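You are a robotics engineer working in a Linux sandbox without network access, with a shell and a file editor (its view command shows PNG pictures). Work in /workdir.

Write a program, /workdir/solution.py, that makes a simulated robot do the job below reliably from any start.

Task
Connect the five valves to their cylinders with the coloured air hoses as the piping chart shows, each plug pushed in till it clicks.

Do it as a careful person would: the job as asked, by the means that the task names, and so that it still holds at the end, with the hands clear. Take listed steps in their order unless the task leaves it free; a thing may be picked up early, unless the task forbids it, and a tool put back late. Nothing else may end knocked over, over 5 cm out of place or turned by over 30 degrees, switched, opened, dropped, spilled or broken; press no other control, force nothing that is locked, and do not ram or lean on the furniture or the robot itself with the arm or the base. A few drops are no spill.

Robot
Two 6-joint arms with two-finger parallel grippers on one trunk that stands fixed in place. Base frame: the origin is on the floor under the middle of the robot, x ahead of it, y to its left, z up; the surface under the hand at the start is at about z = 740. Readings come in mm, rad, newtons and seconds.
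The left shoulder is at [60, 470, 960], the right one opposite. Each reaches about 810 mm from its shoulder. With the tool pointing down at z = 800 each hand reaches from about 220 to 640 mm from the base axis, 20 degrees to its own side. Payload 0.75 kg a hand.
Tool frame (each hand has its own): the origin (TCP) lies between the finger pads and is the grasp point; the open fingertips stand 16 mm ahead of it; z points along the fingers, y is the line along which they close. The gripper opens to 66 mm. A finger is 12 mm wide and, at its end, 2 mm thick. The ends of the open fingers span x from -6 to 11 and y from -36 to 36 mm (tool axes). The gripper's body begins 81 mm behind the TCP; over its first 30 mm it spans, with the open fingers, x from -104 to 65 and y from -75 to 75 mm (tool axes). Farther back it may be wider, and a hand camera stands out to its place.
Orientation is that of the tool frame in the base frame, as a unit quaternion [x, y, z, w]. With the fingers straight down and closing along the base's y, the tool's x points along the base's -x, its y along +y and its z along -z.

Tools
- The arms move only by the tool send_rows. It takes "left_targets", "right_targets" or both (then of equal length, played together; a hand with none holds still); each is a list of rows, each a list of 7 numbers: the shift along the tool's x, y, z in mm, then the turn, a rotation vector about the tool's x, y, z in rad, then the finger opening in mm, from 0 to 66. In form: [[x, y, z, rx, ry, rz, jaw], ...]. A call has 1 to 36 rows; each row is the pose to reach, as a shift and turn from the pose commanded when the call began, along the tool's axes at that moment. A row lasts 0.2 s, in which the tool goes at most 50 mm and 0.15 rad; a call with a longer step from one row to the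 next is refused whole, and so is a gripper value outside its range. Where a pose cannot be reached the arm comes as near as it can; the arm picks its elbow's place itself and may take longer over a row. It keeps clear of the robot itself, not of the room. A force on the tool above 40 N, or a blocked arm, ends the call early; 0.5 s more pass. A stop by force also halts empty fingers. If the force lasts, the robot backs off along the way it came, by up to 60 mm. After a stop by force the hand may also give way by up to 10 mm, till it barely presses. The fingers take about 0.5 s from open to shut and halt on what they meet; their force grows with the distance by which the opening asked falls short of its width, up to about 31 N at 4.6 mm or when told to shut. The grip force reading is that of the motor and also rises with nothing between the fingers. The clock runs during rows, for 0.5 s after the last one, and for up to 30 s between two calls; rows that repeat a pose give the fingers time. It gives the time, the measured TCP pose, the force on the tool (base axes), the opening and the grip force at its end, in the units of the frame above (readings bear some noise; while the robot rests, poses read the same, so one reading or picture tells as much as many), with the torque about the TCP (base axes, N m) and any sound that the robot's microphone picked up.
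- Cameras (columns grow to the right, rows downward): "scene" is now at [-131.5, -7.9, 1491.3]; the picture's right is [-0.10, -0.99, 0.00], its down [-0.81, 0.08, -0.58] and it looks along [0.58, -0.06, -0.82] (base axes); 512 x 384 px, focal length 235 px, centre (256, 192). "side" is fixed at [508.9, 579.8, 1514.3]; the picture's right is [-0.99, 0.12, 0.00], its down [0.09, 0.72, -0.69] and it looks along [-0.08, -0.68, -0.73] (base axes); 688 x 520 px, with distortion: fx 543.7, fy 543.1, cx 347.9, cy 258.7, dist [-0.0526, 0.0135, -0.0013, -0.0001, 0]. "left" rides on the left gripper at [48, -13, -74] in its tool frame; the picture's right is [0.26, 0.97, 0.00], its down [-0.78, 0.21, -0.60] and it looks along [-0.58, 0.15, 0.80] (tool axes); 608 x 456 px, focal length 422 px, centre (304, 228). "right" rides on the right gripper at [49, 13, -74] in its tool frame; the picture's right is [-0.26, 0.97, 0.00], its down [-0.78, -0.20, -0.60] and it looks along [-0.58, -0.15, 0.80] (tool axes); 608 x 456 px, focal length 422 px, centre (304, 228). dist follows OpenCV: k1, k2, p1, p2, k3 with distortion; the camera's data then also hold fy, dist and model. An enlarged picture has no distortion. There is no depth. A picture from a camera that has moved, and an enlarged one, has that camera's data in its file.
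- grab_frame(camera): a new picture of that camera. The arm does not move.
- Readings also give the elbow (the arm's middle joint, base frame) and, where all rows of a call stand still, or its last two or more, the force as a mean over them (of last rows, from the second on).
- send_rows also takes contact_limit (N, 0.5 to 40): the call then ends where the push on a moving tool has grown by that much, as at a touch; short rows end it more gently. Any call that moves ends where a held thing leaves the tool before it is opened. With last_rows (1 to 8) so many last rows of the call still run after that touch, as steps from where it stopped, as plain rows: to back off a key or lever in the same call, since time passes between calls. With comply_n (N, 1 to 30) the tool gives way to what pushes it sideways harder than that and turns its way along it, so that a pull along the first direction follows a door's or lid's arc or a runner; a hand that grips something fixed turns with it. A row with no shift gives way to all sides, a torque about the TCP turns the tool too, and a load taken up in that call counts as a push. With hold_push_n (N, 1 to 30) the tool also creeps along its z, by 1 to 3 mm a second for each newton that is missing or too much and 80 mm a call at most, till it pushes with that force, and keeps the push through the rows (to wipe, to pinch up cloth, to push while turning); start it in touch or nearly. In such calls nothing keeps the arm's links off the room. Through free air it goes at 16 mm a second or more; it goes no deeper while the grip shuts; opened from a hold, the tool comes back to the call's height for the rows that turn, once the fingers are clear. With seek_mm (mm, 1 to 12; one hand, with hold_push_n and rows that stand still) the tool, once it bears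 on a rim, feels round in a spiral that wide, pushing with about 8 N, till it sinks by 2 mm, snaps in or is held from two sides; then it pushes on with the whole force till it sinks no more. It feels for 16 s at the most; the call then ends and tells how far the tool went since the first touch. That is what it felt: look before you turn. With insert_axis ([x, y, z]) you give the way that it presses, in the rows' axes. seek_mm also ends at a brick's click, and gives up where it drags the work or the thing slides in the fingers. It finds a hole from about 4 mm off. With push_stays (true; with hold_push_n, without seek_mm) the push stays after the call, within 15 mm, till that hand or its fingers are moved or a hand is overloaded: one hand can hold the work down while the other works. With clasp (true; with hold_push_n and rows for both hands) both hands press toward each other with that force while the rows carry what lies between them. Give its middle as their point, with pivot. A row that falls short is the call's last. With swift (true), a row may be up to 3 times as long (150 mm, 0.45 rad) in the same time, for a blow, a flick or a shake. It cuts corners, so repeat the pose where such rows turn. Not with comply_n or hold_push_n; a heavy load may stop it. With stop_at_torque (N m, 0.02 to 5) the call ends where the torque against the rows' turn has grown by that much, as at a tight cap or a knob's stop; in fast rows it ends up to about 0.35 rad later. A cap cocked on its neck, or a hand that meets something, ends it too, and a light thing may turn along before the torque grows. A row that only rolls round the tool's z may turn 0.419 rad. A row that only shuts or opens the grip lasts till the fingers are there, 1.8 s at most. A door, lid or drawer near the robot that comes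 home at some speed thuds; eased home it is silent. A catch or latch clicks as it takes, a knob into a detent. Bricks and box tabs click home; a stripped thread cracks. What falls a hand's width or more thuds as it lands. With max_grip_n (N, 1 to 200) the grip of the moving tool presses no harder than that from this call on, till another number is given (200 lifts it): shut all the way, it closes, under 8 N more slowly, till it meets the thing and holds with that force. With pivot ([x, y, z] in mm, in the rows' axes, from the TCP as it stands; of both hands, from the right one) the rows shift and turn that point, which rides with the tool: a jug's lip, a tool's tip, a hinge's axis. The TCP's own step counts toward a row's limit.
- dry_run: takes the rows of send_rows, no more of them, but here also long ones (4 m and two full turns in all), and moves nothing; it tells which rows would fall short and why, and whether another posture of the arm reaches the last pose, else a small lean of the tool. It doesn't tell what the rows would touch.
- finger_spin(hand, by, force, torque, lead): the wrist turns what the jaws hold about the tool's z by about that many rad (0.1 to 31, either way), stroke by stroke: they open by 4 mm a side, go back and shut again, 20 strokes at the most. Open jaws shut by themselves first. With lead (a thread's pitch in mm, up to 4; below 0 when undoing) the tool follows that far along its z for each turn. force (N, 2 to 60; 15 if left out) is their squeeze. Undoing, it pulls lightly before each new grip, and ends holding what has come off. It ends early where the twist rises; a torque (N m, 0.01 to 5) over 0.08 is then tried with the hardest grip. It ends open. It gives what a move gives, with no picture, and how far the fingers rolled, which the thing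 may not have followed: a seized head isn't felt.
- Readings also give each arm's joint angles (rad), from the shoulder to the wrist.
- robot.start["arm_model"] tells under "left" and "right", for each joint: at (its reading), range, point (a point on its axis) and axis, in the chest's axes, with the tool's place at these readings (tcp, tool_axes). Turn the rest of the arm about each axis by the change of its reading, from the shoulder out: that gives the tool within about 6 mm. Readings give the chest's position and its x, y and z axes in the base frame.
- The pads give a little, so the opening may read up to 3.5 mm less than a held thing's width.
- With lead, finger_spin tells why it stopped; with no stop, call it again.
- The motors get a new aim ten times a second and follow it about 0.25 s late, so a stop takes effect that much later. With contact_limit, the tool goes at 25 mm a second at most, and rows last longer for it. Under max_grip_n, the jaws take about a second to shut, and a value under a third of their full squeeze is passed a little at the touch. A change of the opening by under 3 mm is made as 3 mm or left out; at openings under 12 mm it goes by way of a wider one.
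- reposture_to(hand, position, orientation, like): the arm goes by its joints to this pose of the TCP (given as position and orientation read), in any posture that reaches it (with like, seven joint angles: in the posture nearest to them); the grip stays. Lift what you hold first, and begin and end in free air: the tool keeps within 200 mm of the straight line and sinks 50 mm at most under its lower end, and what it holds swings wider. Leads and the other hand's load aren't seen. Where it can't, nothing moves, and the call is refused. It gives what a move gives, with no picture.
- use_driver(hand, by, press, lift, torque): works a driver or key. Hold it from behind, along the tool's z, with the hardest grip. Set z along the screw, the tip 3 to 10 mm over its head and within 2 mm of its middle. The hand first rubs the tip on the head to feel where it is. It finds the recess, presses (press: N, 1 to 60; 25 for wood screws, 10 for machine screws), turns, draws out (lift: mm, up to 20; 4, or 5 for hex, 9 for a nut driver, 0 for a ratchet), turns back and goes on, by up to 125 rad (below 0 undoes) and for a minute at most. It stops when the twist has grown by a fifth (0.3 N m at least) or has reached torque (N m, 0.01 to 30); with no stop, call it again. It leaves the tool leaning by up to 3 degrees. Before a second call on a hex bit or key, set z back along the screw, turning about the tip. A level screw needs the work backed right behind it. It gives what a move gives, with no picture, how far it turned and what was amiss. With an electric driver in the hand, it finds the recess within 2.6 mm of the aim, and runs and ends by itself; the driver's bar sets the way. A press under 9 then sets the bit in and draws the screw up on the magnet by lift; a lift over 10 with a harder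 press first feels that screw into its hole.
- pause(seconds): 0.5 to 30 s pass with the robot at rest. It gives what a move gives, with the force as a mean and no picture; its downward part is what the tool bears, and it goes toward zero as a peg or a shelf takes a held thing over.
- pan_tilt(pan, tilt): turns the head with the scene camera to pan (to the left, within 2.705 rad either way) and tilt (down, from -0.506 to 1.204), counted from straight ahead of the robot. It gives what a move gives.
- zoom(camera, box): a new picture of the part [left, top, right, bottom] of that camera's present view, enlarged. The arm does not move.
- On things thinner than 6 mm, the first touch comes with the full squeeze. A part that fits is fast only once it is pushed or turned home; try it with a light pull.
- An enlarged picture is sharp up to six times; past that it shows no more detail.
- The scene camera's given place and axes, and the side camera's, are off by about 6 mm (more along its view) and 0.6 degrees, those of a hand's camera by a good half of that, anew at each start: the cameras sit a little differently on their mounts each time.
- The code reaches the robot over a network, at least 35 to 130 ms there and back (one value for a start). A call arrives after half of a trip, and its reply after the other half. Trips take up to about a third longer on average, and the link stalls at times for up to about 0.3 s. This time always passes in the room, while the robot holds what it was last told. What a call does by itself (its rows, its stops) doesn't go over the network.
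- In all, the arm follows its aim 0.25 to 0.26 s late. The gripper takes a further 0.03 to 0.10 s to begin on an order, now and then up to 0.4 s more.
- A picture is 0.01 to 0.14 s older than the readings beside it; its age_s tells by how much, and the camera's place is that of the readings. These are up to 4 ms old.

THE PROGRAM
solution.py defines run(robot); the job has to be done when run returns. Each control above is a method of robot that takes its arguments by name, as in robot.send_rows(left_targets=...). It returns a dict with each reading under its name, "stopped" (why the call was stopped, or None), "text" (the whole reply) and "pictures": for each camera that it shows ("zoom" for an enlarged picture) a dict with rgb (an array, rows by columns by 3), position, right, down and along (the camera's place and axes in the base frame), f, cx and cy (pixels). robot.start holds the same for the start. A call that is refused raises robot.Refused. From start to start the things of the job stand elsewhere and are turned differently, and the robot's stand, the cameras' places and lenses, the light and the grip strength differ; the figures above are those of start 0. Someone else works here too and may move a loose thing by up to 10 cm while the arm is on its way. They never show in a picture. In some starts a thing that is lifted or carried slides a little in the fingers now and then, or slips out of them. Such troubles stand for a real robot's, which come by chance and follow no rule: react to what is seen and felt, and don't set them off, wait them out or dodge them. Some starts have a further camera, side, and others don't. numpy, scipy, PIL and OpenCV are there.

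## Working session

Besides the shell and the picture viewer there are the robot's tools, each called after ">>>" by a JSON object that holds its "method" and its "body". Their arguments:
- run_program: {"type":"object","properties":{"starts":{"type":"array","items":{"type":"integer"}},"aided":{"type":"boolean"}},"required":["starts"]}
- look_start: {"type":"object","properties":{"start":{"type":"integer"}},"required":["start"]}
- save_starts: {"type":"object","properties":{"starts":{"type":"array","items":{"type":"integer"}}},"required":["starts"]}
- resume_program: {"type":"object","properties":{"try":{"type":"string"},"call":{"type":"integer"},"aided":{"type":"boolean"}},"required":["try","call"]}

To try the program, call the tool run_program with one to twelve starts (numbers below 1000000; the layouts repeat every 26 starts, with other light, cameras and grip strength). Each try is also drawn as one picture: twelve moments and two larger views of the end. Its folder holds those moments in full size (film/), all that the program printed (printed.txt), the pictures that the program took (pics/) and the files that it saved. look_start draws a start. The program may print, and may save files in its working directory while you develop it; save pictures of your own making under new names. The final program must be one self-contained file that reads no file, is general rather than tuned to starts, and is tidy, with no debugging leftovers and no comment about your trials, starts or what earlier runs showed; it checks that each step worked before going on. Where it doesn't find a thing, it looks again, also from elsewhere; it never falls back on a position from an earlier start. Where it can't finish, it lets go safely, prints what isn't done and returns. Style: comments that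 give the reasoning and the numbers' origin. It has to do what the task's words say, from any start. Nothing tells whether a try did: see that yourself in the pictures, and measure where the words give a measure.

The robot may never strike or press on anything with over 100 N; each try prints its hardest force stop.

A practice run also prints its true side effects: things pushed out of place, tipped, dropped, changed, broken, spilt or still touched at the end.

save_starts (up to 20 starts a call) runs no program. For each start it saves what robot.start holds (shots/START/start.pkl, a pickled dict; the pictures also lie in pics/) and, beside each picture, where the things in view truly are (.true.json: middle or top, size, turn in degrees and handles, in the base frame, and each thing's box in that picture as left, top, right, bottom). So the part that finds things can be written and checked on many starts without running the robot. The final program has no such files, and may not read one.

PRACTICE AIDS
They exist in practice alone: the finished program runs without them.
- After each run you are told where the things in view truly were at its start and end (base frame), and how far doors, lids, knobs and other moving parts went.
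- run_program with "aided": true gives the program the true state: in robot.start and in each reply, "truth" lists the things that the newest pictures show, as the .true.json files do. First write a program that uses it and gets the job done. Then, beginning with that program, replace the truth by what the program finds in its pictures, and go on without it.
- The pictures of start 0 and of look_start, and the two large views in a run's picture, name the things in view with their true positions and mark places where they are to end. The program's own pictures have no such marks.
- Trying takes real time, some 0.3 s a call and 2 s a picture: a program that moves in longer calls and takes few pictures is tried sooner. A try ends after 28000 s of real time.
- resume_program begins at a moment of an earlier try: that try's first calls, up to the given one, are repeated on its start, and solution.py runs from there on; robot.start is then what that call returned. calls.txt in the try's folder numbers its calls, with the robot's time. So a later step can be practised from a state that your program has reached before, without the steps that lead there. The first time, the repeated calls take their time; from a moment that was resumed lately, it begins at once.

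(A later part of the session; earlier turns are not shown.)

>>> {"method": "run_program", "body": {"starts": [0], "aided": true}}

```text
start 0: the program ran to its end; ended at 24 s after 43 calls; force stops 0; side effects: none; picture: runs/017_start0/film.png
truly, at the start (base frame, mm): red air hose middle [429.0, -146.0, 745.0]; red hose plug middle [398.0, 78.0, 748.0], turned -173.0 degrees; red hose plug middle [460.0, -370.0, 748.0], turned -173.0 degrees; blue air hose middle [310.0, 13.0, 745.0]; blue hose plug middle [325.0, 239.0, 748.0], turned -5.0 degrees; blue hose plug middle [298.0, -213.0, 748.0], turned 176.0 degrees; yellow air hose middle [503.0, -91.0, 745.0]; yellow hose plug middle [508.0, 136.0, 748.0], turned 179.0 degrees; yellow hose plug middle [498.0, -317.0, 748.0], turned 178.0 degrees; black air hose middle [366.0, -151.0, 745.0]; black hose plug middle [327.0, 72.0, 748.0], turned -173.0 degrees; black hose plug middle [408.0, -373.0, 748.0], turned -171.0 degrees; green air hose middle [472.0, -29.0, 745.0]; green hose plug middle [460.0, 197.0, 748.0], turned -178.0 degrees; green hose plug middle [482.0, -255.0, 748.0], turned -178.0 degrees
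truly, at the end (base frame, mm): red air hose middle [429.0, -146.0, 745.0]; red hose plug middle [398.0, 78.0, 748.0], turned -173.0 degrees; red hose plug middle [460.0, -370.0, 748.0], turned -173.0 degrees; blue air hose middle [310.0, 13.0, 745.0]; blue hose plug middle [325.0, 239.0, 748.0], turned -5.0 degrees; blue hose plug middle [298.0, -213.0, 748.0], turned 176.0 degrees; yellow air hose middle [503.0, -91.0, 745.0]; yellow hose plug middle [508.0, 136.0, 748.0], turned 179.0 degrees; yellow hose plug middle [498.0, -317.0, 748.0], turned 178.0 degrees; black air hose middle [366.0, -151.0, 745.0]; black hose plug middle [327.0, 72.0, 748.0], turned -173.0 degrees; black hose plug middle [408.0, -373.0, 748.0], turned -171.0 degrees; green air hose middle [472.0, -29.0, 745.0]; green hose plug middle [460.0, 197.0, 748.0], turned -178.0 degrees; green hose plug middle [482.0, -255.0, 748.0], turned -178.0 degrees; red tape gun middle [459.0, 427.0, 769.0], turned 5.0 degrees
seated 0 failures 0 cpu 12 real 38
```

```bash
cd /workdir && ls runs/017_start0 && cat runs/017_start0/dev.txt && cat runs/017_start0/printed.txt && wc -l src/*.py
```

```text
calls.txt
d0007_survey.jpg
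d0015_survey.jpg
d0023_survey.jpg
d0031_survey.jpg
d0039_survey.jpg
dev.txt
film
film.png
log.pkl
pics
printed.txt
solution.py

seated 0 failures 0 cpu 12 real 38
   96 src/dev.py
  157 src/p1_geometry.py
  181 src/p2_vision.py
  198 src/p3_models.py
  174 src/p4_scene.py
  190 src/p5_hand.py
  170 src/p6_plan.py
  247 src/p7_job.py
 1413 total
```

```bash
cd /workdir && cat src/p1_geometry.py src/p2_vision.py
```

```text
import itertools

import cv2
import numpy as np
from scipy.optimize import least_squares
from scipy.spatial.transform import Rotation

X, Y, Z = np.eye(3)
DEG = np.pi / 180


# ---------------------------------------------------------------- geometry

def unit(v):
    v = np.asarray(v, float)
    return v / (np.linalg.norm(v) + 1e-12)


def wrap(angle):
    return (angle + np.pi) % (2 * np.pi) - np.pi


def spin(axis, angle):
    """Rotation matrix about a unit axis."""
    x, y, z = axis
    c, s = np.cos(angle), np.sin(angle)
    k = 1 - c
    return np.array([[c + x * x * k, x * y * k - z * s, x * z * k + y * s],
                     [x * y * k + z * s, c + y * y * k, y * z * k - x * s],
                     [x * z * k - y * s, y * z * k + x * s, c + z * z * k]])


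def nearest_rotation(M):
    u, _, v = np.linalg.svd(M)
    return u @ v


def angle_about(axis, u, v):
    """The turn about an axis that takes u toward v."""
    x, y, z = axis
    across = np.array([y * u[2] - z * u[1], z * u[0] - x * u[2], x * u[1] - y * u[0]])
    return np.arctan2(across @ v, u @ v - (axis @ u) * (axis @ v))


def frame(R=np.eye(3), p=(0, 0, 0)):
    T = np.eye(4)
    T[:3, :3], T[:3, 3] = R, p
    return T


def inverse(T):
    return frame(T[:3, :3].T, -T[:3, :3].T @ T[:3, 3])


def apply(T, points):
    return np.asarray(points, float) @ T[:3, :3].T + T[:3, 3]


def nudge(x):
    """The frame for six numbers: a shift and a rotation vector."""
    return frame(spin(unit(x[3:6]), np.linalg.norm(x[3:6])), x[:3])


def numbers(T):
    """The reverse of nudge."""
    return np.r_[T[:3, 3], Rotation.from_matrix(T[:3, :3]).as_rotvec()]


def shifted(T, by):
    return frame(T[:3, :3], T[:3, 3] + by)


def between(A, B, share):
    """The pose part of the way from A to B: straight, and turning evenly."""
    return A @ nudge(share * numbers(inverse(A) @ B))


def heading(T):
    return np.arctan2(T[1, 0], T[0, 0])


def spread(shift, turn):
    """Covariance of a nudge from standard deviations in mm and degrees."""
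    return np.diag(np.r_[np.broadcast_to(shift, 3), np.broadcast_to(turn, 3) * DEG] ** 2)


class Arm:
    """Kinematics of one arm as its motors see it, in the base frame."""

    JOINTS = [0, 1, 3, 4, 5, 6]  # the readings hold a seventh angle that never moves

    def __init__(self, start, side):
        model = start['arm_model'][side]
        chest = frame(np.array(start['chest axes'], float).T, start['chest position'])
        pick = lambda name: np.array(model[name], float)[self.JOINTS]
        self.at, self.range = pick('at'), pick('range')
        self.points = apply(chest, pick('point'))
        self.axes = np.array([unit(chest[:3, :3] @ a) for a in pick('axis')])
        self.tool = chest @ frame(nearest_rotation(np.array(model['tool_axes']).T), model['tcp'])
        self.wrist = apply(inverse(self.tool), self.points[4])

    def chain(self, q):
        """The tool's pose, and a point and the direction of each joint's axis."""
        R, t, points, axes = np.eye(3), np.zeros(3), [], []
        for axis, point, angle in zip(self.axes, self.points, q - self.at):
            points.append(R @ point + t)
            axes.append(R @ axis)
            turn = spin(axis, angle)
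            t, R = t + R @ (point - turn @ point), R @ turn
        return frame(R, t) @ self.tool, np.array(points), np.array(axes)

    def pose(self, q):
        return self.chain(q)[0]

    def jacobian(self, q, at):
        """Shift of a point on the tool (rows 0-2) and turn (rows 3-5) per radian of each joint."""
        _, points, axes = self.chain(q)
        return np.vstack([np.cross(axes, at - points).T, axes.T])

    def load(self, q):
        """Gravity's torque on each joint in N m, for rough masses at elbow, wrist and gripper."""
        T, points, axes = self.chain(q)
        weights = ((2, points[2], 7.), (3, points[4], 7.), (6, apply(T, [-10, 0, -120]), 8.))
        torque = np.zeros(6)
        for carriers, place, newtons in weights:
            torque[:carriers] += (np.cross(place - points, -newtons * Z) * axes).sum(1)[:carriers]
        return torque / 1000

    def angles(self, T):
        """Joint angles for a tool pose, elbow up and wrist bent down; None beyond the arm's length."""
        a, at = self.axes, self.at
        shoulder, elbow, wrist = self.points[[1, 2, 4]]
        goal = apply(T, self.wrist) - shoulder
        upper, fore = elbow - shoulder, wrist - elbow
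        bend = (goal @ goal - upper @ upper - fore @ fore) / (2 * np.sqrt((upper @ upper) * (fore @ fore)))
        if abs(bend) > 1:
            return None
        d = np.zeros(6)
        d[0] = angle_about(a[0], wrist - shoulder, goal)
        bent = angle_about(a[2], upper, fore)
        d[2] = np.sign(bent) * np.arccos(bend) - bent
        R0, R2 = spin(a[0], d[0]), spin(a[2], d[2])
        d[1] = angle_about(a[1], upper + R2 @ fore, R0.T @ goal)
        rest = (R0 @ spin(a[1], d[1]) @ R2).T @ T[:3, :3] @ self.tool[:3, :3].T
        along = rest @ a[5]
        tip, tipped = np.arccos(np.clip(a[3] @ along, -1, 1)), angle_about(a[4], a[3], a[5])
        d[4] = max(wrap(at[4] + k * tip - tipped) for k in (1, -1)) - at[4]
        R4 = spin(a[4], d[4])
        d[3] = angle_about(a[3], R4 @ a[5], along)
        d[5] = angle_about(a[5], a[4], (spin(a[3], d[3]) @ R4).T @ rest @ a[4])
        return wrap(at + d)

    def room(self, q):
        """Radians to the nearest joint limit, or to the straight wrist at which the arm sticks."""
        if q is None:
            return -1.
        return min((q - self.range[:, 0]).min(), (self.range[:, 1] - q).min(), q[4] - .2)


# ---------------------------------------------------------------- fitting edge models to pictures

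# Weights of red, green and blue that rise across an edge; ANY takes a change of any kind.
BRIGHT = np.ones(3) / 3
BRASS = np.array([.5, .5, -1])
PAPER = np.array([2.3, .3, -1.6])  # warm white on bluish grey
GREENISH = np.array([-1., 2, -1])
ANY = np.zeros(3)


def sample(image, uv):
    """Values at pixel coordinates in which the first pixel spans 0 to 1."""
    grid = (np.asarray(uv, np.float32) - .5).reshape(-1, uv.shape[-2] if uv.ndim > 2 else 1, 2)
    values = cv2.remap(image, grid[..., 0], grid[..., 1], cv2.INTER_LINEAR, borderMode=cv2.BORDER_REPLICATE)
    return values.reshape(uv.shape[:-1] + image.shape[2:])


class View:
    """A picture with its lens, and a mask of what the robot's own parts hide."""

    def __init__(self, picture):
        self.rgb = cv2.GaussianBlur(np.asarray(picture['rgb'], np.float32)[..., :3], (0, 0), .7)
        self.f = float(picture['f'])
        self.centre = np.array([picture['cx'], picture['cy']], float)
        self.size = np.array(self.rgb.shape[1::-1])
        axes = np.array([picture['right'], picture['down'], picture['along']], float).T
        self.pose = frame(nearest_rotation(axes), picture['position'])
        self.hidden = np.zeros(self.rgb.shape[:2], np.uint8)

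    def pixels(self, points):
        return self.centre + self.f * points[..., :2] / np.maximum(points[..., 2:], 1.)

    def margin(self, uv):
        return np.minimum(uv, self.size - uv).min(-1)

    def outline(self, points, image, value, grow=0):
        """Paints the convex hull of points (camera frame), grown by some pixels."""
        hull = cv2.convexHull(np.clip(16 * (self.pixels(points) - .5), -1e5, 1e5).astype(np.int32))
        cv2.fillConvexPoly(image, hull, value, shift=4)
        if grow:
            cv2.polylines(image, [hull], True, value, 2 * grow, shift=4)

    def hide(self, points, grow):
        self.outline(points, self.hidden, 255, grow)


class Edges:
    """Points on the edges of a model.

    Each has a tangent, a side toward which the weighted colour rises, the model's accuracy
    there (mm), the least step that counts (as a share of the brightness) and a part number.
    """

    def __init__(self):
        self.rows = []

    def add(self, points, tangents, sides, weights, accuracy, least, part=0):
        n = len(points)
        self.rows.append(np.c_[points, np.broadcast_to(tangents, (n, 3)), np.broadcast_to(sides, (n, 3)),
                               np.tile([*weights, accuracy, least, part], (n, 1))])

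    def line(self, a, b, side, *rest, pitch=2.5):
        a, b = np.array(a, float), np.array(b, float)
        n = max(2, int(np.linalg.norm(b - a) / pitch))
        self.add(a + np.outer((np.arange(n) + .5) / n, b - a), unit(b - a), side, *rest)

    def table(self):
        return np.vstack(self.rows)


POINT, TANGENT, SIDE, WEIGHTS = (np.s_[:, i:i + 3] for i in (0, 3, 6, 9))
ACCURACY, LEAST, PART = (np.s_[:, i] for i in (12, 13, 14))


def project_edges(view, edges, T):
    """The edges in sight, with their pixels, their normals and the pixels per mm."""
    points = apply(T, edges[POINT])
    uv = view.pixels(points)
    tangent, side = (view.pixels(points + .1 * edges[k] @ T[:3, :3].T) - uv for k in (TANGENT, SIDE))
    normal = tangent[:, ::-1] * [1, -1]
    normal *= (np.sign((normal * side).sum(1)) / (np.linalg.norm(normal, axis=1) + 1e-9))[:, None]
    seen = (points[:, 2] > 25) & (view.margin(uv) > 4) & (sample(view.hidden, uv) == 0)
    return edges[seen], uv[seen], normal[seen], view.f / points[seen, 2]


def rise(steps, weights):
    """The weighted size of colour steps."""
    return np.where(weights.any(-1), (steps * weights).sum(-1), np.linalg.norm(steps, axis=-1) / 1.7)


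def find_edges(view, edges, uv, normal, reach):
    """How far along its normal each edge shows in the picture, and whether it shows at all."""
    half = int(np.ceil(2 * reach)) + 6
    t = np.arange(-half, half + 1) * .5
    line = uv[:, None] + t[:, None] * normal[:, None]
    profile = sum(sample(view.rgb, line + k * normal[:, None, ::-1] * [1, -1]) for k in (-1, 0, 1)) / 3
    mean = (profile[:, :-2] + profile[:, 1:-1] + profile[:, 2:]) / 3
    ahead, behind, t = mean[:, 4:], mean[:, :-4], t[3:-3]
    # The peak is taken on the plain step: dividing by the brightness would drag it to the dark side.
    step = rise(ahead - behind, edges[WEIGHTS][:, None])
    strength = (step / ((ahead + behind).mean(-1) / 2 + 10) / edges[LEAST][:, None])[:, 1:-1]
    peak = (step[:, 1:-1] >= step[:, :-2]) & (step[:, 1:-1] > step[:, 2:]) & (strength > 1)
    score = peak * (np.minimum(strength, 4) * np.exp(-(t[1:-1] / (reach + .5)) ** 2) + 1e-4 * strength)
    k, rows = score.argmax(1) + 1, np.arange(len(edges))
    a, b, c = step[rows, k - 1], step[rows, k], step[rows, k + 1]
    return t[k] + .25 * (a - c) / np.minimum(a - 2 * b + c, -1e-6), score.max(1) > 0


class Fit:
    """Lays an edge model on pictures of one camera.

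    `pose(x)` takes the model to the camera's frame, x has the covariance `prior` about zero,
    and `model(eye)` gives the edges as seen from a point. The search narrows through `reaches`
    (pixels). `info` is what the pictures alone tell about x, `share` the part of the edges met.
    """

    def __init__(self, views, model, pose, prior, reaches, x=None):
        self.x = np.zeros(len(prior)) if x is None else np.array(x, float)
        self.info, self.parts, self.met = 0 * prior, np.zeros(0), np.zeros(0, bool)
        self.firmness = np.linalg.inv(prior)
        probes = np.diag(np.sqrt(np.diag(prior)) * 1e-3)
        for reach in reaches:
            T = pose(self.x)
            edges, near = model(inverse(T)[:3, 3]), [pose(self.x + e) for e in probes]
            rows = [self.measure(view, edges, T, near, reach) for view in views]
            miss, found, noise, self.parts, slopes = (np.concatenate(column) for column in zip(*rows))
            if len(miss) < 4:
                self.met = np.zeros(len(miss), bool)
                break
            self.solve(miss, found, noise, slopes / np.diag(probes), reach)
        self.pose = pose(self.x)
        self.cov = np.linalg.inv(self.info + self.firmness)
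        self.count = int(self.met.sum())
        self.share = self.count / max(len(self.met), 1)

    @staticmethod
    def measure(view, edges, T, near, reach):
        edges, uv, normal, scale = project_edges(view, edges, T)
        if not len(edges):
            return np.zeros(0), np.zeros(0, bool), np.zeros(0), np.zeros(0), np.zeros((0, len(near)))
        miss, found = find_edges(view, edges, uv, normal, reach)
        slopes = [((view.pixels(apply(N, edges[POINT])) - uv) * normal).sum(1) for N in near]
        return miss, found, np.hypot(edges[ACCURACY] * scale, .25), edges[PART], np.array(slopes).T

    def solve(self, miss, found, noise, J, reach):
        """Weighted least squares that trusts far misses less and less."""
        step = np.zeros(len(self.x))
        for slack in reach / np.array([2, 4, 8, 8]):
            doubt = ((J @ step - miss) / np.maximum(1.5 * noise, slack)) ** 2
            # Neighbouring points err together, so four of them count as one.
            weight = found / (1 + doubt) ** 2 / np.maximum(noise, slack / 2) ** 2 / 4
            self.info = J.T @ (weight[:, None] * J)
            step = np.linalg.solve(self.info + self.firmness, J.T @ (weight * miss) - self.firmness @ self.x)
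        self.x = self.x + step
        self.met = found & (abs(J @ step - miss) < 2.5 * noise)


def best_shift(view, edges, T, reach, rolls=(0,)):
    """The shift (pixels) and roll of the picture that lay the most edges on edges of their kind."""
    edges, uv, normal, _ = project_edges(view, edges, T)
    if len(edges) < 4:
        return np.zeros(2), 0.
    smooth = cv2.GaussianBlur(view.rgb, (0, 0), 1.5)
    scale = 4 * (view.hidden == 0) / (smooth.mean(-1) + 10)
    slopes = [g * scale[..., None] for g in np.gradient(smooth, axis=(1, 0))]
    pad = reach + 60
    maps = {w: [np.pad(g @ np.float32(w), pad) for g in slopes] for w in set(map(tuple, edges[WEIGHTS]))}
    best = (-1.,)
    for roll in rolls:
        R = spin(Z, roll)[:2, :2]
        score = 0
        for (u, v), (a, b), w, least, accuracy in zip(
                ((uv - view.centre) @ R.T + view.centre).astype(int) + pad, normal @ R.T,
                map(tuple, edges[WEIGHTS]), edges[LEAST], edges[ACCURACY]):
            du, dv = (g[v - reach:v + reach + 1:2, u - reach:u + reach + 1:2] for g in maps[w])
            score = score + np.clip((a * du + b * dv - abs(b * du - a * dv)) / least, 0, 1.5) / (accuracy + .2)
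        v, u = np.unravel_index(score.argmax(), score.shape)
        best = max(best, (score.max(), 2 * u - reach, 2 * v - reach, roll))
    return np.array(best[1:3], float), best[3]
```

```bash
cd /workdir && cat src/p3_models.py src/p4_scene.py
```

```text
# ---------------------------------------------------------------- the things of the job
# All places are in the rack's frame: its origin is the mouth of valve C's port, X goes into the
# ports, Y to the left and Z up. Sizes (mm) are the parts' own, measured in close-up pictures.

PORTS = ('LANE 1', 'LANE 2', 'VALVE A', 'VALVE B', 'VALVE C', 'VALVE D', 'VALVE E', 'LANE 3', 'LANE 4', 'LIFT')
VALVES = range(2, 7)
PORT_Y = np.array([235., 165, 84, 42, 0, -42, -84, -165, -230, -295])
M = dict(ring=8.76, lip=4.39, bore=2.83, face=4.85, label_x=7.97, label_w=12.07, label_z0=22.88, label_z1=47.02,
         block=22.71, foot=-31.64, plate_x=4.17, bench=-39.67, tag_w=21.52, tag_z0=112.69, tag_z1=131.11, lift=-25,
         rear=2.64, rear_r=9.36)
BENCH = -39.3
CIRCLE = np.array([[0, np.cos(a), np.sin(a)] for a in np.arange(24) * np.pi / 12])


def rack_edges(eye, M=M, PORT_Y=PORT_Y):
    """Brass rings, labels, blocks and the base plate's edge; a ring's part number is its port's plus one."""
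    edges, around = Edges(), np.cross(X, CIRCLE)

    def sign(x, y, half, low, high, *rest):
        for k, z in ((-1, low), (1, high)):
            edges.line((x, y + k * half, low + 1), (x, y + k * half, high - 1), -k * Y, *rest)
            edges.line((x, y - half + 1, z), (x, y + half - 1, z), -k * Z, *rest)

    for port, y in enumerate(PORT_Y):
        facing = CIRCLE @ unit(eye - y * Y)
        for x, radius, where, side, weights, accuracy in (
                (0, M['ring'], facing < 0, -1, BRASS, .15), (M['rear'], M['rear_r'], facing > .1, -1, BRASS, .3),
                (0, M['lip'], facing < 2, 1, BRASS, .12), (0, M['bore'], facing < 2, 1, BRIGHT, .12)):
            edges.add((x, y, 0) + radius * CIRCLE[where], around[where], side * CIRCLE[where],
                      weights, accuracy, .12, port + 1)
        if port in VALVES:
            sign(M['label_x'], y, M['label_w'], M['label_z0'], M['label_z1'], PAPER, .15, .1)
            continue
        lower = M['lift'] * (PORTS[port] == 'LIFT')
        sign(M['face'], y, M['tag_w'], M['tag_z0'] + lower, M['tag_z1'] + lower, BRIGHT, .25, .2)
        for k in (-1, 1):
            if k * (eye[1] - y) < M['block'] - 2:
                corner = np.array([M['face'], y + k * M['block'], 0])
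                edges.line(corner + (M['foot'] + 2) * Z, corner + 16 * Z, k * Y, BRIGHT, .4, .1, pitch=4)
        edges.line((M['face'], y - 20, M['foot']), (M['face'], y + 20, M['foot']), -Z, BRIGHT, .4, .15, pitch=4)
    edges.line((M['plate_x'], -335, M['bench']), (M['plate_x'], 270, M['bench']), -Z, GREENISH, .4, .06, pitch=4)
    return edges.table()


# A finger's corners in the tool's axes, y counted outward from its pad: the tip's three corners,
# then the far ends of the edge that leads, of the back edge and of the ridge that faces the camera.
FINGER = np.array([[8.56, -.1, 15.03], [8.11, 1.4, 15.9], [-.32, -.3, 14.1],
                   [-16.62, 4.05, -25.93], [16.68, 18.02, -24.11], [20, 5.4, -39]])


def finger_corners(gap, side):
    return (FINGER + gap / 2 * Y) * [1, side, 1]


def finger_edges(gap):
    edges = Edges()
    for side in (-1, 1):
        heel, back, toe, leading, trailing, _ = finger_corners(gap, side)
        edges.line(heel, toe, Z, BRIGHT, .2, .25, pitch=1)
        edges.line(toe, leading, -X, BRIGHT, .2, .25, pitch=2)
        edges.line(back, trailing, X + side / 2 * Y, BRIGHT, .2, .25, pitch=2)
    return edges.table()


def finger_hull(gap, side):
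    """The finger with its edges drawn on to beyond the picture's border."""
    corners = finger_corners(gap, side)
    tips, ends = corners[[2, 1, 0]], corners[3:]
    return np.vstack([corners, ends + (ends - tips) * [[.9], [.9], [.3]], [[-30, side * 70, -45]]])


# A plug's frame has x toward the tip and its origin in the middle of its 45 mm.
TIP, GRIP, SLEEVE = 22.5, -8., 7.35
LYING = BENCH + 8  # height of a lying plug's axis
G = dict(r=7.35, shoulder=-18.4, end=-22.5, end_r=5., hex0=2.2, hex1=9.2, hex_r=8.5, nip=3.)
HOSE_LENGTH = 453.  # between the plugs' middles
# Colour weights that rise from bench, steel or finger to the sleeve.
COLOURS = {'red': (1, -.6, -.4), 'blue': (-.5, -.5, 1), 'yellow': (.6, .4, -1), 'green': (-1.2, 1.5, -.3),
           'black': (0, -.7, -.3)}


def plug_edges(eye, colour, G=G):
    """Outline of the sleeve (part 1), the hexagon (part 2) and, where it shows, the nipple (part 3)."""
    edges, tint, around = Edges(), COLOURS[colour], np.cross(X, CIRCLE)
    aside = np.hypot(eye[1], eye[2]) + 1e-6
    toward = eye * (0, 1, 1) / aside

    def flanks(first, narrow, last, wide, *rest):
        graze = (wide + (wide - narrow) * (eye[0] - last) / (last - first)) / aside
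        for k in (-1, 1) if abs(graze) < .9 else ():
            out = graze * toward + k * np.sqrt(1 - graze ** 2) * np.cross(X, toward)
            edges.line(first * X + narrow * out, last * X + wide * out, -out, *rest, pitch=1.3)

    flanks(G['shoulder'] + 1, SLEEVE, G['hex0'] - 2, SLEEVE, tint, .1, .08, 1)
    flanks(G['end'], G['end_r'], G['shoulder'], SLEEVE, tint, .15, .08, 1)
    # The sleeve ends in a cone: its wide rim is the outline where the cone faces the eye, else its narrow one.
    slope = (G['r'] - G['end_r']) / (G['shoulder'] - G['end'])
    wall = CIRCLE @ eye - G['r']
    cone = wall - slope * (eye[0] - G['shoulder'])
    rim = (wall < 0) & (cone > 0)
    edges.add(G['shoulder'] * X + G['r'] * CIRCLE[rim], around[rim], -CIRCLE[rim], tint, .1, .08, 1)
    rim = (cone * (G['end'] - eye[0]) < 0) & (abs(CIRCLE @ toward) < .7)
    edges.add(G['end'] * X + G['end_r'] * CIRCLE[rim], around[rim], X, tint, .3, .08, 1)
    corners = G['hex_r'] * CIRCLE[::4]
    faces = CIRCLE[2::4] @ eye - SLEEVE > .1 * np.linalg.norm(eye)
    for i in range(6):
        a, b = corners[i], corners[(i + 1) % 6]
        if faces[i]:
            edges.line(a + G['hex0'] * X, b + G['hex0'] * X, -X, tint, .15, .08, 2, pitch=1.3)
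            edges.line(a + G['hex1'] * X, b + G['hex1'] * X, -X, ANY, .1, .06, 2, pitch=1.3)
        if faces[i] or faces[i - 1]:
            edges.line(a + G['hex0'] * X, a + G['hex1'] * X, np.cross(X, a) - a, ANY, .1, .06, 2, pitch=1.6)
    bare = G['hex1'] + 1 + max(0, (G['hex1'] - eye[0]) / aside) * 9
    if bare < TIP - 3:
        flanks(bare, G['nip'], TIP - 1, G['nip'], ANY, .2, .1, 3)
    return edges.table()


def likeness(rgb, bench):
    """How much each pixel looks like each hose, 0 to 1, by colour ratios that the bench's green calibrates."""
    r, g, b = np.moveaxis(np.log((rgb + 10) / (np.float32(bench) + 10)), -1, 0)
    u, v = g - r, g - b
    # In (u, v) the bench is at 0, 0; grey -0.26, -0.14; red -1.2, -0.1; blue 0, -0.7;
    # yellow -0.4, 1; green 0.55, 0.3. Black is a grey half as bright as the bench.
    above = lambda value, low, high: np.clip((value - low) / (high - low), 0, 1)
    return {'red': above(u, -.5, -.8) * above(v, .45, .25),
            'blue': above(v, -.28, -.42) * above(u, -.3, -.15),
            'yellow': above(v, .4, .6) * above(abs(u + .4), .35, .22),
            'green': above(u, .15, .3) * above(v, -.05, .05),
            'black': above(g, -.25, -.45) * above(u, -.06, -.14) * above(u, -.5, -.4) * above(abs(v + .12), .22, .15)}


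def bench_colour(view, T):
    """The median colour of the bench in front of the rack, or None if too little of it shows."""
    points = apply(T, np.mgrid[-260:-10:5, -400:330:5, BENCH:BENCH + 1].reshape(3, -1).T)
    uv = view.pixels(points)
    seen = (points[:, 2] > 30) & (view.margin(uv) > 2) & (sample(view.hidden, uv) == 0)
    return np.median(sample(view.rgb, uv[seen]), 0) if seen.sum() > 40 else None


def find_plugs(view, T, like, places, yaws):
    """Lying plugs of one colour as (score, frame), best first, tried with the sleeve at each place and heading.

    The colour counts for a plug on the sleeve and the hose's stub, and against it beside and ahead;
    a clear plug scores 1.4, the same plug taken back to front about 1.
    """
    uv = view.pixels(apply(T, places))
    places = places[(view.margin(uv) > 6) & (sample(like, uv) > .5)][:4000] if len(places) else places
    if not len(places):
        return []
    axis = np.c_[np.cos(yaws), np.sin(yaws), 0 * yaws]
    ray = places - inverse(T)[:3, 3]
    side = np.cross(axis, (ray / np.linalg.norm(ray, axis=1, keepdims=True))[:, None])
    sine = np.linalg.norm(side, axis=-1, keepdims=True)
    # Seen aslant, the sleeve's round ends cover this much more of its axis.
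    side, overhang = side / sine, SLEEVE * np.sqrt(1 - np.minimum(sine, 1) ** 2) / sine

    def mean(alongs, acrosses):
        total = 0
        for along, across in itertools.product(alongs, acrosses):
            uv = view.pixels(apply(T, places[:, None] + along * axis + across * side))
            total = total + np.where(sample(view.hidden, uv) > 0, .5, sample(like, uv))
        return total / len(alongs) / len(acrosses)

    score = (mean((-8, -3, 3, 8), (-5, 0, 5)) - .6 * mean((-8, 0, 8), (-10, 10))
             - .5 * mean((13 + overhang, 17 + overhang), (-4, 0, 4)) - .4 * mean((-17 - overhang,), (-7, 7))
             + .4 * mean((-17 - overhang, -23 - overhang), (0,)))
    plugs = []
    while score.max() > .5 and len(plugs) < 4:
        i, k = np.unravel_index(score.argmax(), score.shape)
        near = np.linalg.norm(places - places[i], axis=1) < 22
        rows, columns = np.nonzero((score > score[i, k] - .04) & near[:, None] & (axis @ axis[k] > .8))
        way = unit(axis[columns].mean(0))
        plugs.append((score[i, k], frame(spin(Z, np.arctan2(way[1], way[0])), places[rows].mean(0) - GRIP * way)))
        score[near] = 0
    return plugs


def fit_plug(views, colour, T, prior, reaches, rolls=(0, 15, 30, 45)):
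    """Fits a plug near T (plug to camera), starting from several rolls of its hexagon (degrees)."""
    def attempt(roll):
        pose = lambda x: T @ nudge([*x[:3], 0, *x[4:]]) @ frame(spin(X, x[3] + roll * DEG))
        return Fit(views, lambda eye: plug_edges(eye, colour), pose, prior, reaches)

    return max(map(attempt, rolls), key=lambda fit: fit.share + fit.met[fit.parts == 2].sum() / 100)


def box(xs, ys, zs):
    return np.array([xs, ys, zs], float).T


# What the rack fills, as boxes of lowest and highest corner.
RACK_BOXES = np.array([box((4, 80), (-335, 275), (-40, -31)), box((4, 80), (-108, 108), (-31, 60))]
                      + [box(xs, (y - half, y + half), (-31, top - 25 * (name == 'LIFT')))
                         for port, (name, y) in enumerate(zip(PORTS, PORT_Y)) if port not in VALVES
                         for xs, half, top in (((4, 52), 23, 135), ((18, 38), 10, 165))])


# ---------------------------------------------------------------- the head camera

def top_view(views, to_camera, xs, ys, z):
    """The pictures laid on a level plane, rows along X and columns along Y, and which one shows each place."""
    grid = np.stack(np.meshgrid(xs, ys, [z], indexing='ij'), -1)[:, :, 0]
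    points = apply(to_camera, grid)
    pixels = [view.pixels(points) for view in views]
    margins = np.array([view.margin(uv) for view, uv in zip(views, pixels)])
    source = np.where(margins.max(0) > 1, margins.argmax(0), -1)
    image = np.zeros(grid.shape, np.float32)
    for i, (view, uv) in enumerate(zip(views, pixels)):
        image[source == i] = sample(view.rgb, uv)[source == i]
    return image, source


def locate_rack(views, bench_z):
    """The rack's pose in the base frame and the head camera's in the rack's, or None."""
    camera, height = views[0].pose, bench_z - BENCH
    xs, ys = np.arange(330., 760), np.arange(-650., 600)
    image, _ = top_view(views, inverse(camera), xs, ys, height)
    r, g, b = cv2.split(np.log(image + 10))
    brass = np.clip(np.minimum(r, g) - b - .2, 0, .4)
    # A ring is brass with none above, below or beside it, which a yellow hose cannot mimic.
    spot = cv2.blur(brass, (15, 15))
    around = [np.roll(spot, k, axis) for axis in (0, 1) for k in (-20, 20)]
    spot = np.clip(spot - np.max(around, 0), 0, .12)
    guesses = []
    for yaw in np.arange(-20, 20.1, 1) * DEG:
        votes = sum(np.roll(spot, np.round([y * np.sin(yaw), -y * np.cos(yaw)]).astype(int), (0, 1)) for y in PORT_Y)
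        i, j = np.unravel_index(votes.argmax(), votes.shape)
        guesses.append((votes.max(), yaw, xs[i], ys[j]))
    _, yaw, x, y = max(guesses)
    rough = frame(spin(Z, yaw), (x, y, height))
    # The rack stands level on the bench; the camera is off by some 6 mm and 0.6 degrees.
    place = lambda e: rough @ nudge([e[6], e[7], 0, 0, 0, e[8]])
    prior = np.diag(np.array([6, 6, 10, .6 * DEG, .6 * DEG, .6 * DEG, 30, 30, 5 * DEG]) ** 2)
    fit = Fit(views, rack_edges, lambda e: nudge(e[:6]) @ inverse(camera) @ place(e), prior, [6, 4, 3, 2, 2])
    return (place(fit.x), inverse(fit.pose)) if fit.share > .6 else None


def zoom_tiles(robot, whole, corners):
    """Enlarged pictures, side by side and overlapping, that cover some points of the base frame."""
    uv = whole.pixels(apply(inverse(whole.pose), corners))
    low, high = np.maximum(uv.min(0), 0), np.minimum(uv.max(0), whole.size)
    height = high[1] - low[1]
    width = min(height * 4 / 3, high[0] - low[0])
    count = int(np.ceil((high[0] - low[0] - 20) / (width - 20)))
    boxes = [[left, low[1], left + width, high[1]] for left in np.linspace(low[0], high[0] - width, count)]
    return [zoom(robot, 'scene', b) for b in boxes]


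def grab(robot, camera):
    return View(robot.grab_frame(camera=camera)['pictures'][camera])


def zoom(robot, camera, edges):
    return View(robot.zoom(camera=camera, box=[int(round(e)) for e in edges])['pictures']['zoom'])


def sheets(view, column):
    """Boxes round the upper part of the sheets of warm white paper in a picture, those near a column first."""
    r, g, b = cv2.split(np.log(view.rgb + 10))
    bright = np.minimum(g, b) > np.percentile(g, 95) - .45
    warmth = r - b - np.percentile((r - b)[bright], 25)
    found = []
    for rank, mask in enumerate([bright & (warmth > level) for level in (.07, .11, .04)]
                                + [g > np.percentile(g, 95) - .15]):
        mask = cv2.morphologyEx(np.uint8(mask), cv2.MORPH_OPEN, np.ones((2, 2)))
        for outline in cv2.findContours(mask, cv2.RETR_EXTERNAL, cv2.CHAIN_APPROX_SIMPLE)[0]:
            x, y, w, h = cv2.boundingRect(outline)
            if 60 < min(w, h) and max(w, h) < 220:
                edges = np.clip([x - 5, y - 3, x + w + 5, y + (w + 10) * .75 - 3], 0, np.tile(view.size, 2))
                found.append((abs(x + w / 2 - column) > w, rank, tuple(edges)))
    return [edges for _, _, edges in sorted(found)]


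def read_chart(view, bench):
    """The hose colour for each port, or None.

    The chart draws the ten parts as grey boxes in the order in which they stand on the rack,
    and each hose as a line of its colour that ends in a dot on the lower edge of two boxes.
    """
    r, g, b = cv2.split(np.log(view.rgb + 10))
    bright = g > np.percentile(g, 70) - .3
    cool = b - r - np.median((b - r)[g > np.percentile(g, 60)])
    likes = likeness(view.rgb, bench)
    for level in (.08, .11, .055, .14):
        mask = np.uint8(bright & (cool > level) & (cool < .4))
        boxes = []
        for outline in cv2.findContours(mask, cv2.RETR_LIST, cv2.CHAIN_APPROX_NONE)[0]:
            x, y, w, h = cv2.boundingRect(outline)
            if 12 < w < 80 and 1.1 * w < h < 2.2 * w and cv2.contourArea(cv2.convexHull(outline)) > .65 * w * h:
                foot = outline[outline[:, 0, 1] > y + .8 * h, 0]
                boxes.append(((foot[:, 0].min() + foot[:, 0].max()) // 2, y + h, w))
        if len(boxes) != len(PORTS):
            continue
        reach = min(w for _, _, w in boxes) // 3
        colours = [max(likes, key=lambda c: likes[c][y:y + 2 * reach, x - reach:x + reach + 1].sum())
                   for x, y, _ in sorted(boxes)]
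        at_valves = [colours[port] for port in VALVES]
        if sorted(at_valves) == sorted(COLOURS) and all(colours.count(c) == 2 for c in COLOURS):
            return colours
    return None


class Survey:
    """What lies on the bench now, from the head camera's pictures; `camera` is its pose in the rack's frame."""

    XS, YS = np.arange(-400., 60, 2), np.arange(-600., 560, 2)

    def __init__(self, views, camera):
        self.views, self.T = views, inverse(camera)
        self.image, source = top_view(views, self.T, self.XS, self.YS, LYING)
        self.grid = np.stack(np.meshgrid(self.XS, self.YS, [LYING], indexing='ij'), -1)[:, :, 0]
        self.bench = np.median(self.image[(source >= 0) & (abs(self.grid[..., 0] + 120) < 100)
                                          & (abs(self.grid[..., 1]) < 350)], 0)
        self.map_bench(source >= 0)
        self.plugs = {colour: self.find(colour) for colour in COLOURS}

    def map_bench(self, seen):
        """Tells open bench, with whatever thin things lie on it, from bulky things and the void round it."""
        r, g, b = cv2.split(np.log((self.image + 10) / (self.bench + 10)))
        green = seen & (abs(g - r) < .14) & (abs(g - b) < .14)
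        likes = likeness(self.image, self.bench)
        # Hoses and plugs are under 25 mm thick, and side by side they are still not one colour.
        disc = cv2.getStructuringElement(cv2.MORPH_ELLIPSE, (13, 13))
        thick = lambda mask: cv2.morphologyEx(np.uint8(mask), cv2.MORPH_OPEN, disc) > 0
        self.hoses = {c: (like > .5) & ~thick(like > .5) for c, like in likes.items()}
        bulky = thick(~green & ~np.any(list(self.hoses.values()), 0))
        self.open = ~bulky & (self.grid[..., 0] < 0)
        for c in COLOURS:
            self.hoses[c] &= (cv2.erode(np.uint8(~bulky), np.ones((3, 3))) > 0) & (self.grid[..., 0] < -2)
        rack = (self.grid[..., 0] > -14) & (self.grid[..., 1] > -400) & (self.grid[..., 1] < 340)
        self.foreign = cv2.distanceTransform(np.uint8(~bulky | rack), cv2.DIST_L2, 3) * 2
        self.right_end = self.YS[(green & self.open).sum(0) > 10].min()
        self.inland = cv2.distanceTransform(np.uint8(self.open), cv2.DIST_L2, 3) * 2

    def value(self, image, points):
        """A map's values at points of the rack's frame."""
        uv = np.stack([points[..., 1] - self.YS[0], points[..., 0] - self.XS[0]], -1) / 2 + .5
        return sample(np.float32(image), uv)

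    def find(self, colour):
        """The loose plugs of a colour, best first."""
        core = cv2.blur(np.float32(self.hoses[colour]), (5, 5)) > .7
        plugs = []
        for view in self.views:
            like = likeness(view.rgb, self.bench)[colour]
            for score, plug in find_plugs(view, self.T, like, self.grid[core], np.arange(0, 360, 6) * DEG):
                margin = view.margin(view.pixels(apply(self.T @ plug, [[-40, 0, 0], [25, 0, 0]]))).min()
                plugs.append((score + min(margin, 0) / 50, plug))
        kept = []
        for score, plug in sorted(plugs, key=lambda found: -found[0]):
            sleeve = apply(plug, GRIP * X)
            if score > .8 and all(np.linalg.norm(sleeve - apply(other, GRIP * X)) > 22 for _, other in kept):
                kept.append((score, plug))
        return kept

    def clearance(self, points):
        """The least distance of points from the foreign things on the bench and from the bench's right end.

        Such things are taken to be up to 70 mm high and to fill all that they cover in the picture.
        """
        low = points[points[:, 2] < BENCH + 70]
        eye = inverse(self.T)[:3, 3]
        shadows = eye + (low - eye) * ((LYING - eye[2]) / (low[:, 2:] - eye[2]))
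        return min(self.value(self.foreign, shadows).min() if len(low) else 99, points[:, 1].min() - self.right_end)

    def crowding(self, plug, colour):
        """The share of the fingertips' landing ground, at and beside a sleeve, that other hoses cover."""
        ground = apply(plug, np.mgrid[GRIP - 14:GRIP + 11:2, -16:17:2, 0:1].reshape(3, -1).T)
        return sum(self.value(mask, ground).mean() for c, mask in self.hoses.items() if c not in (colour, 'black'))
```

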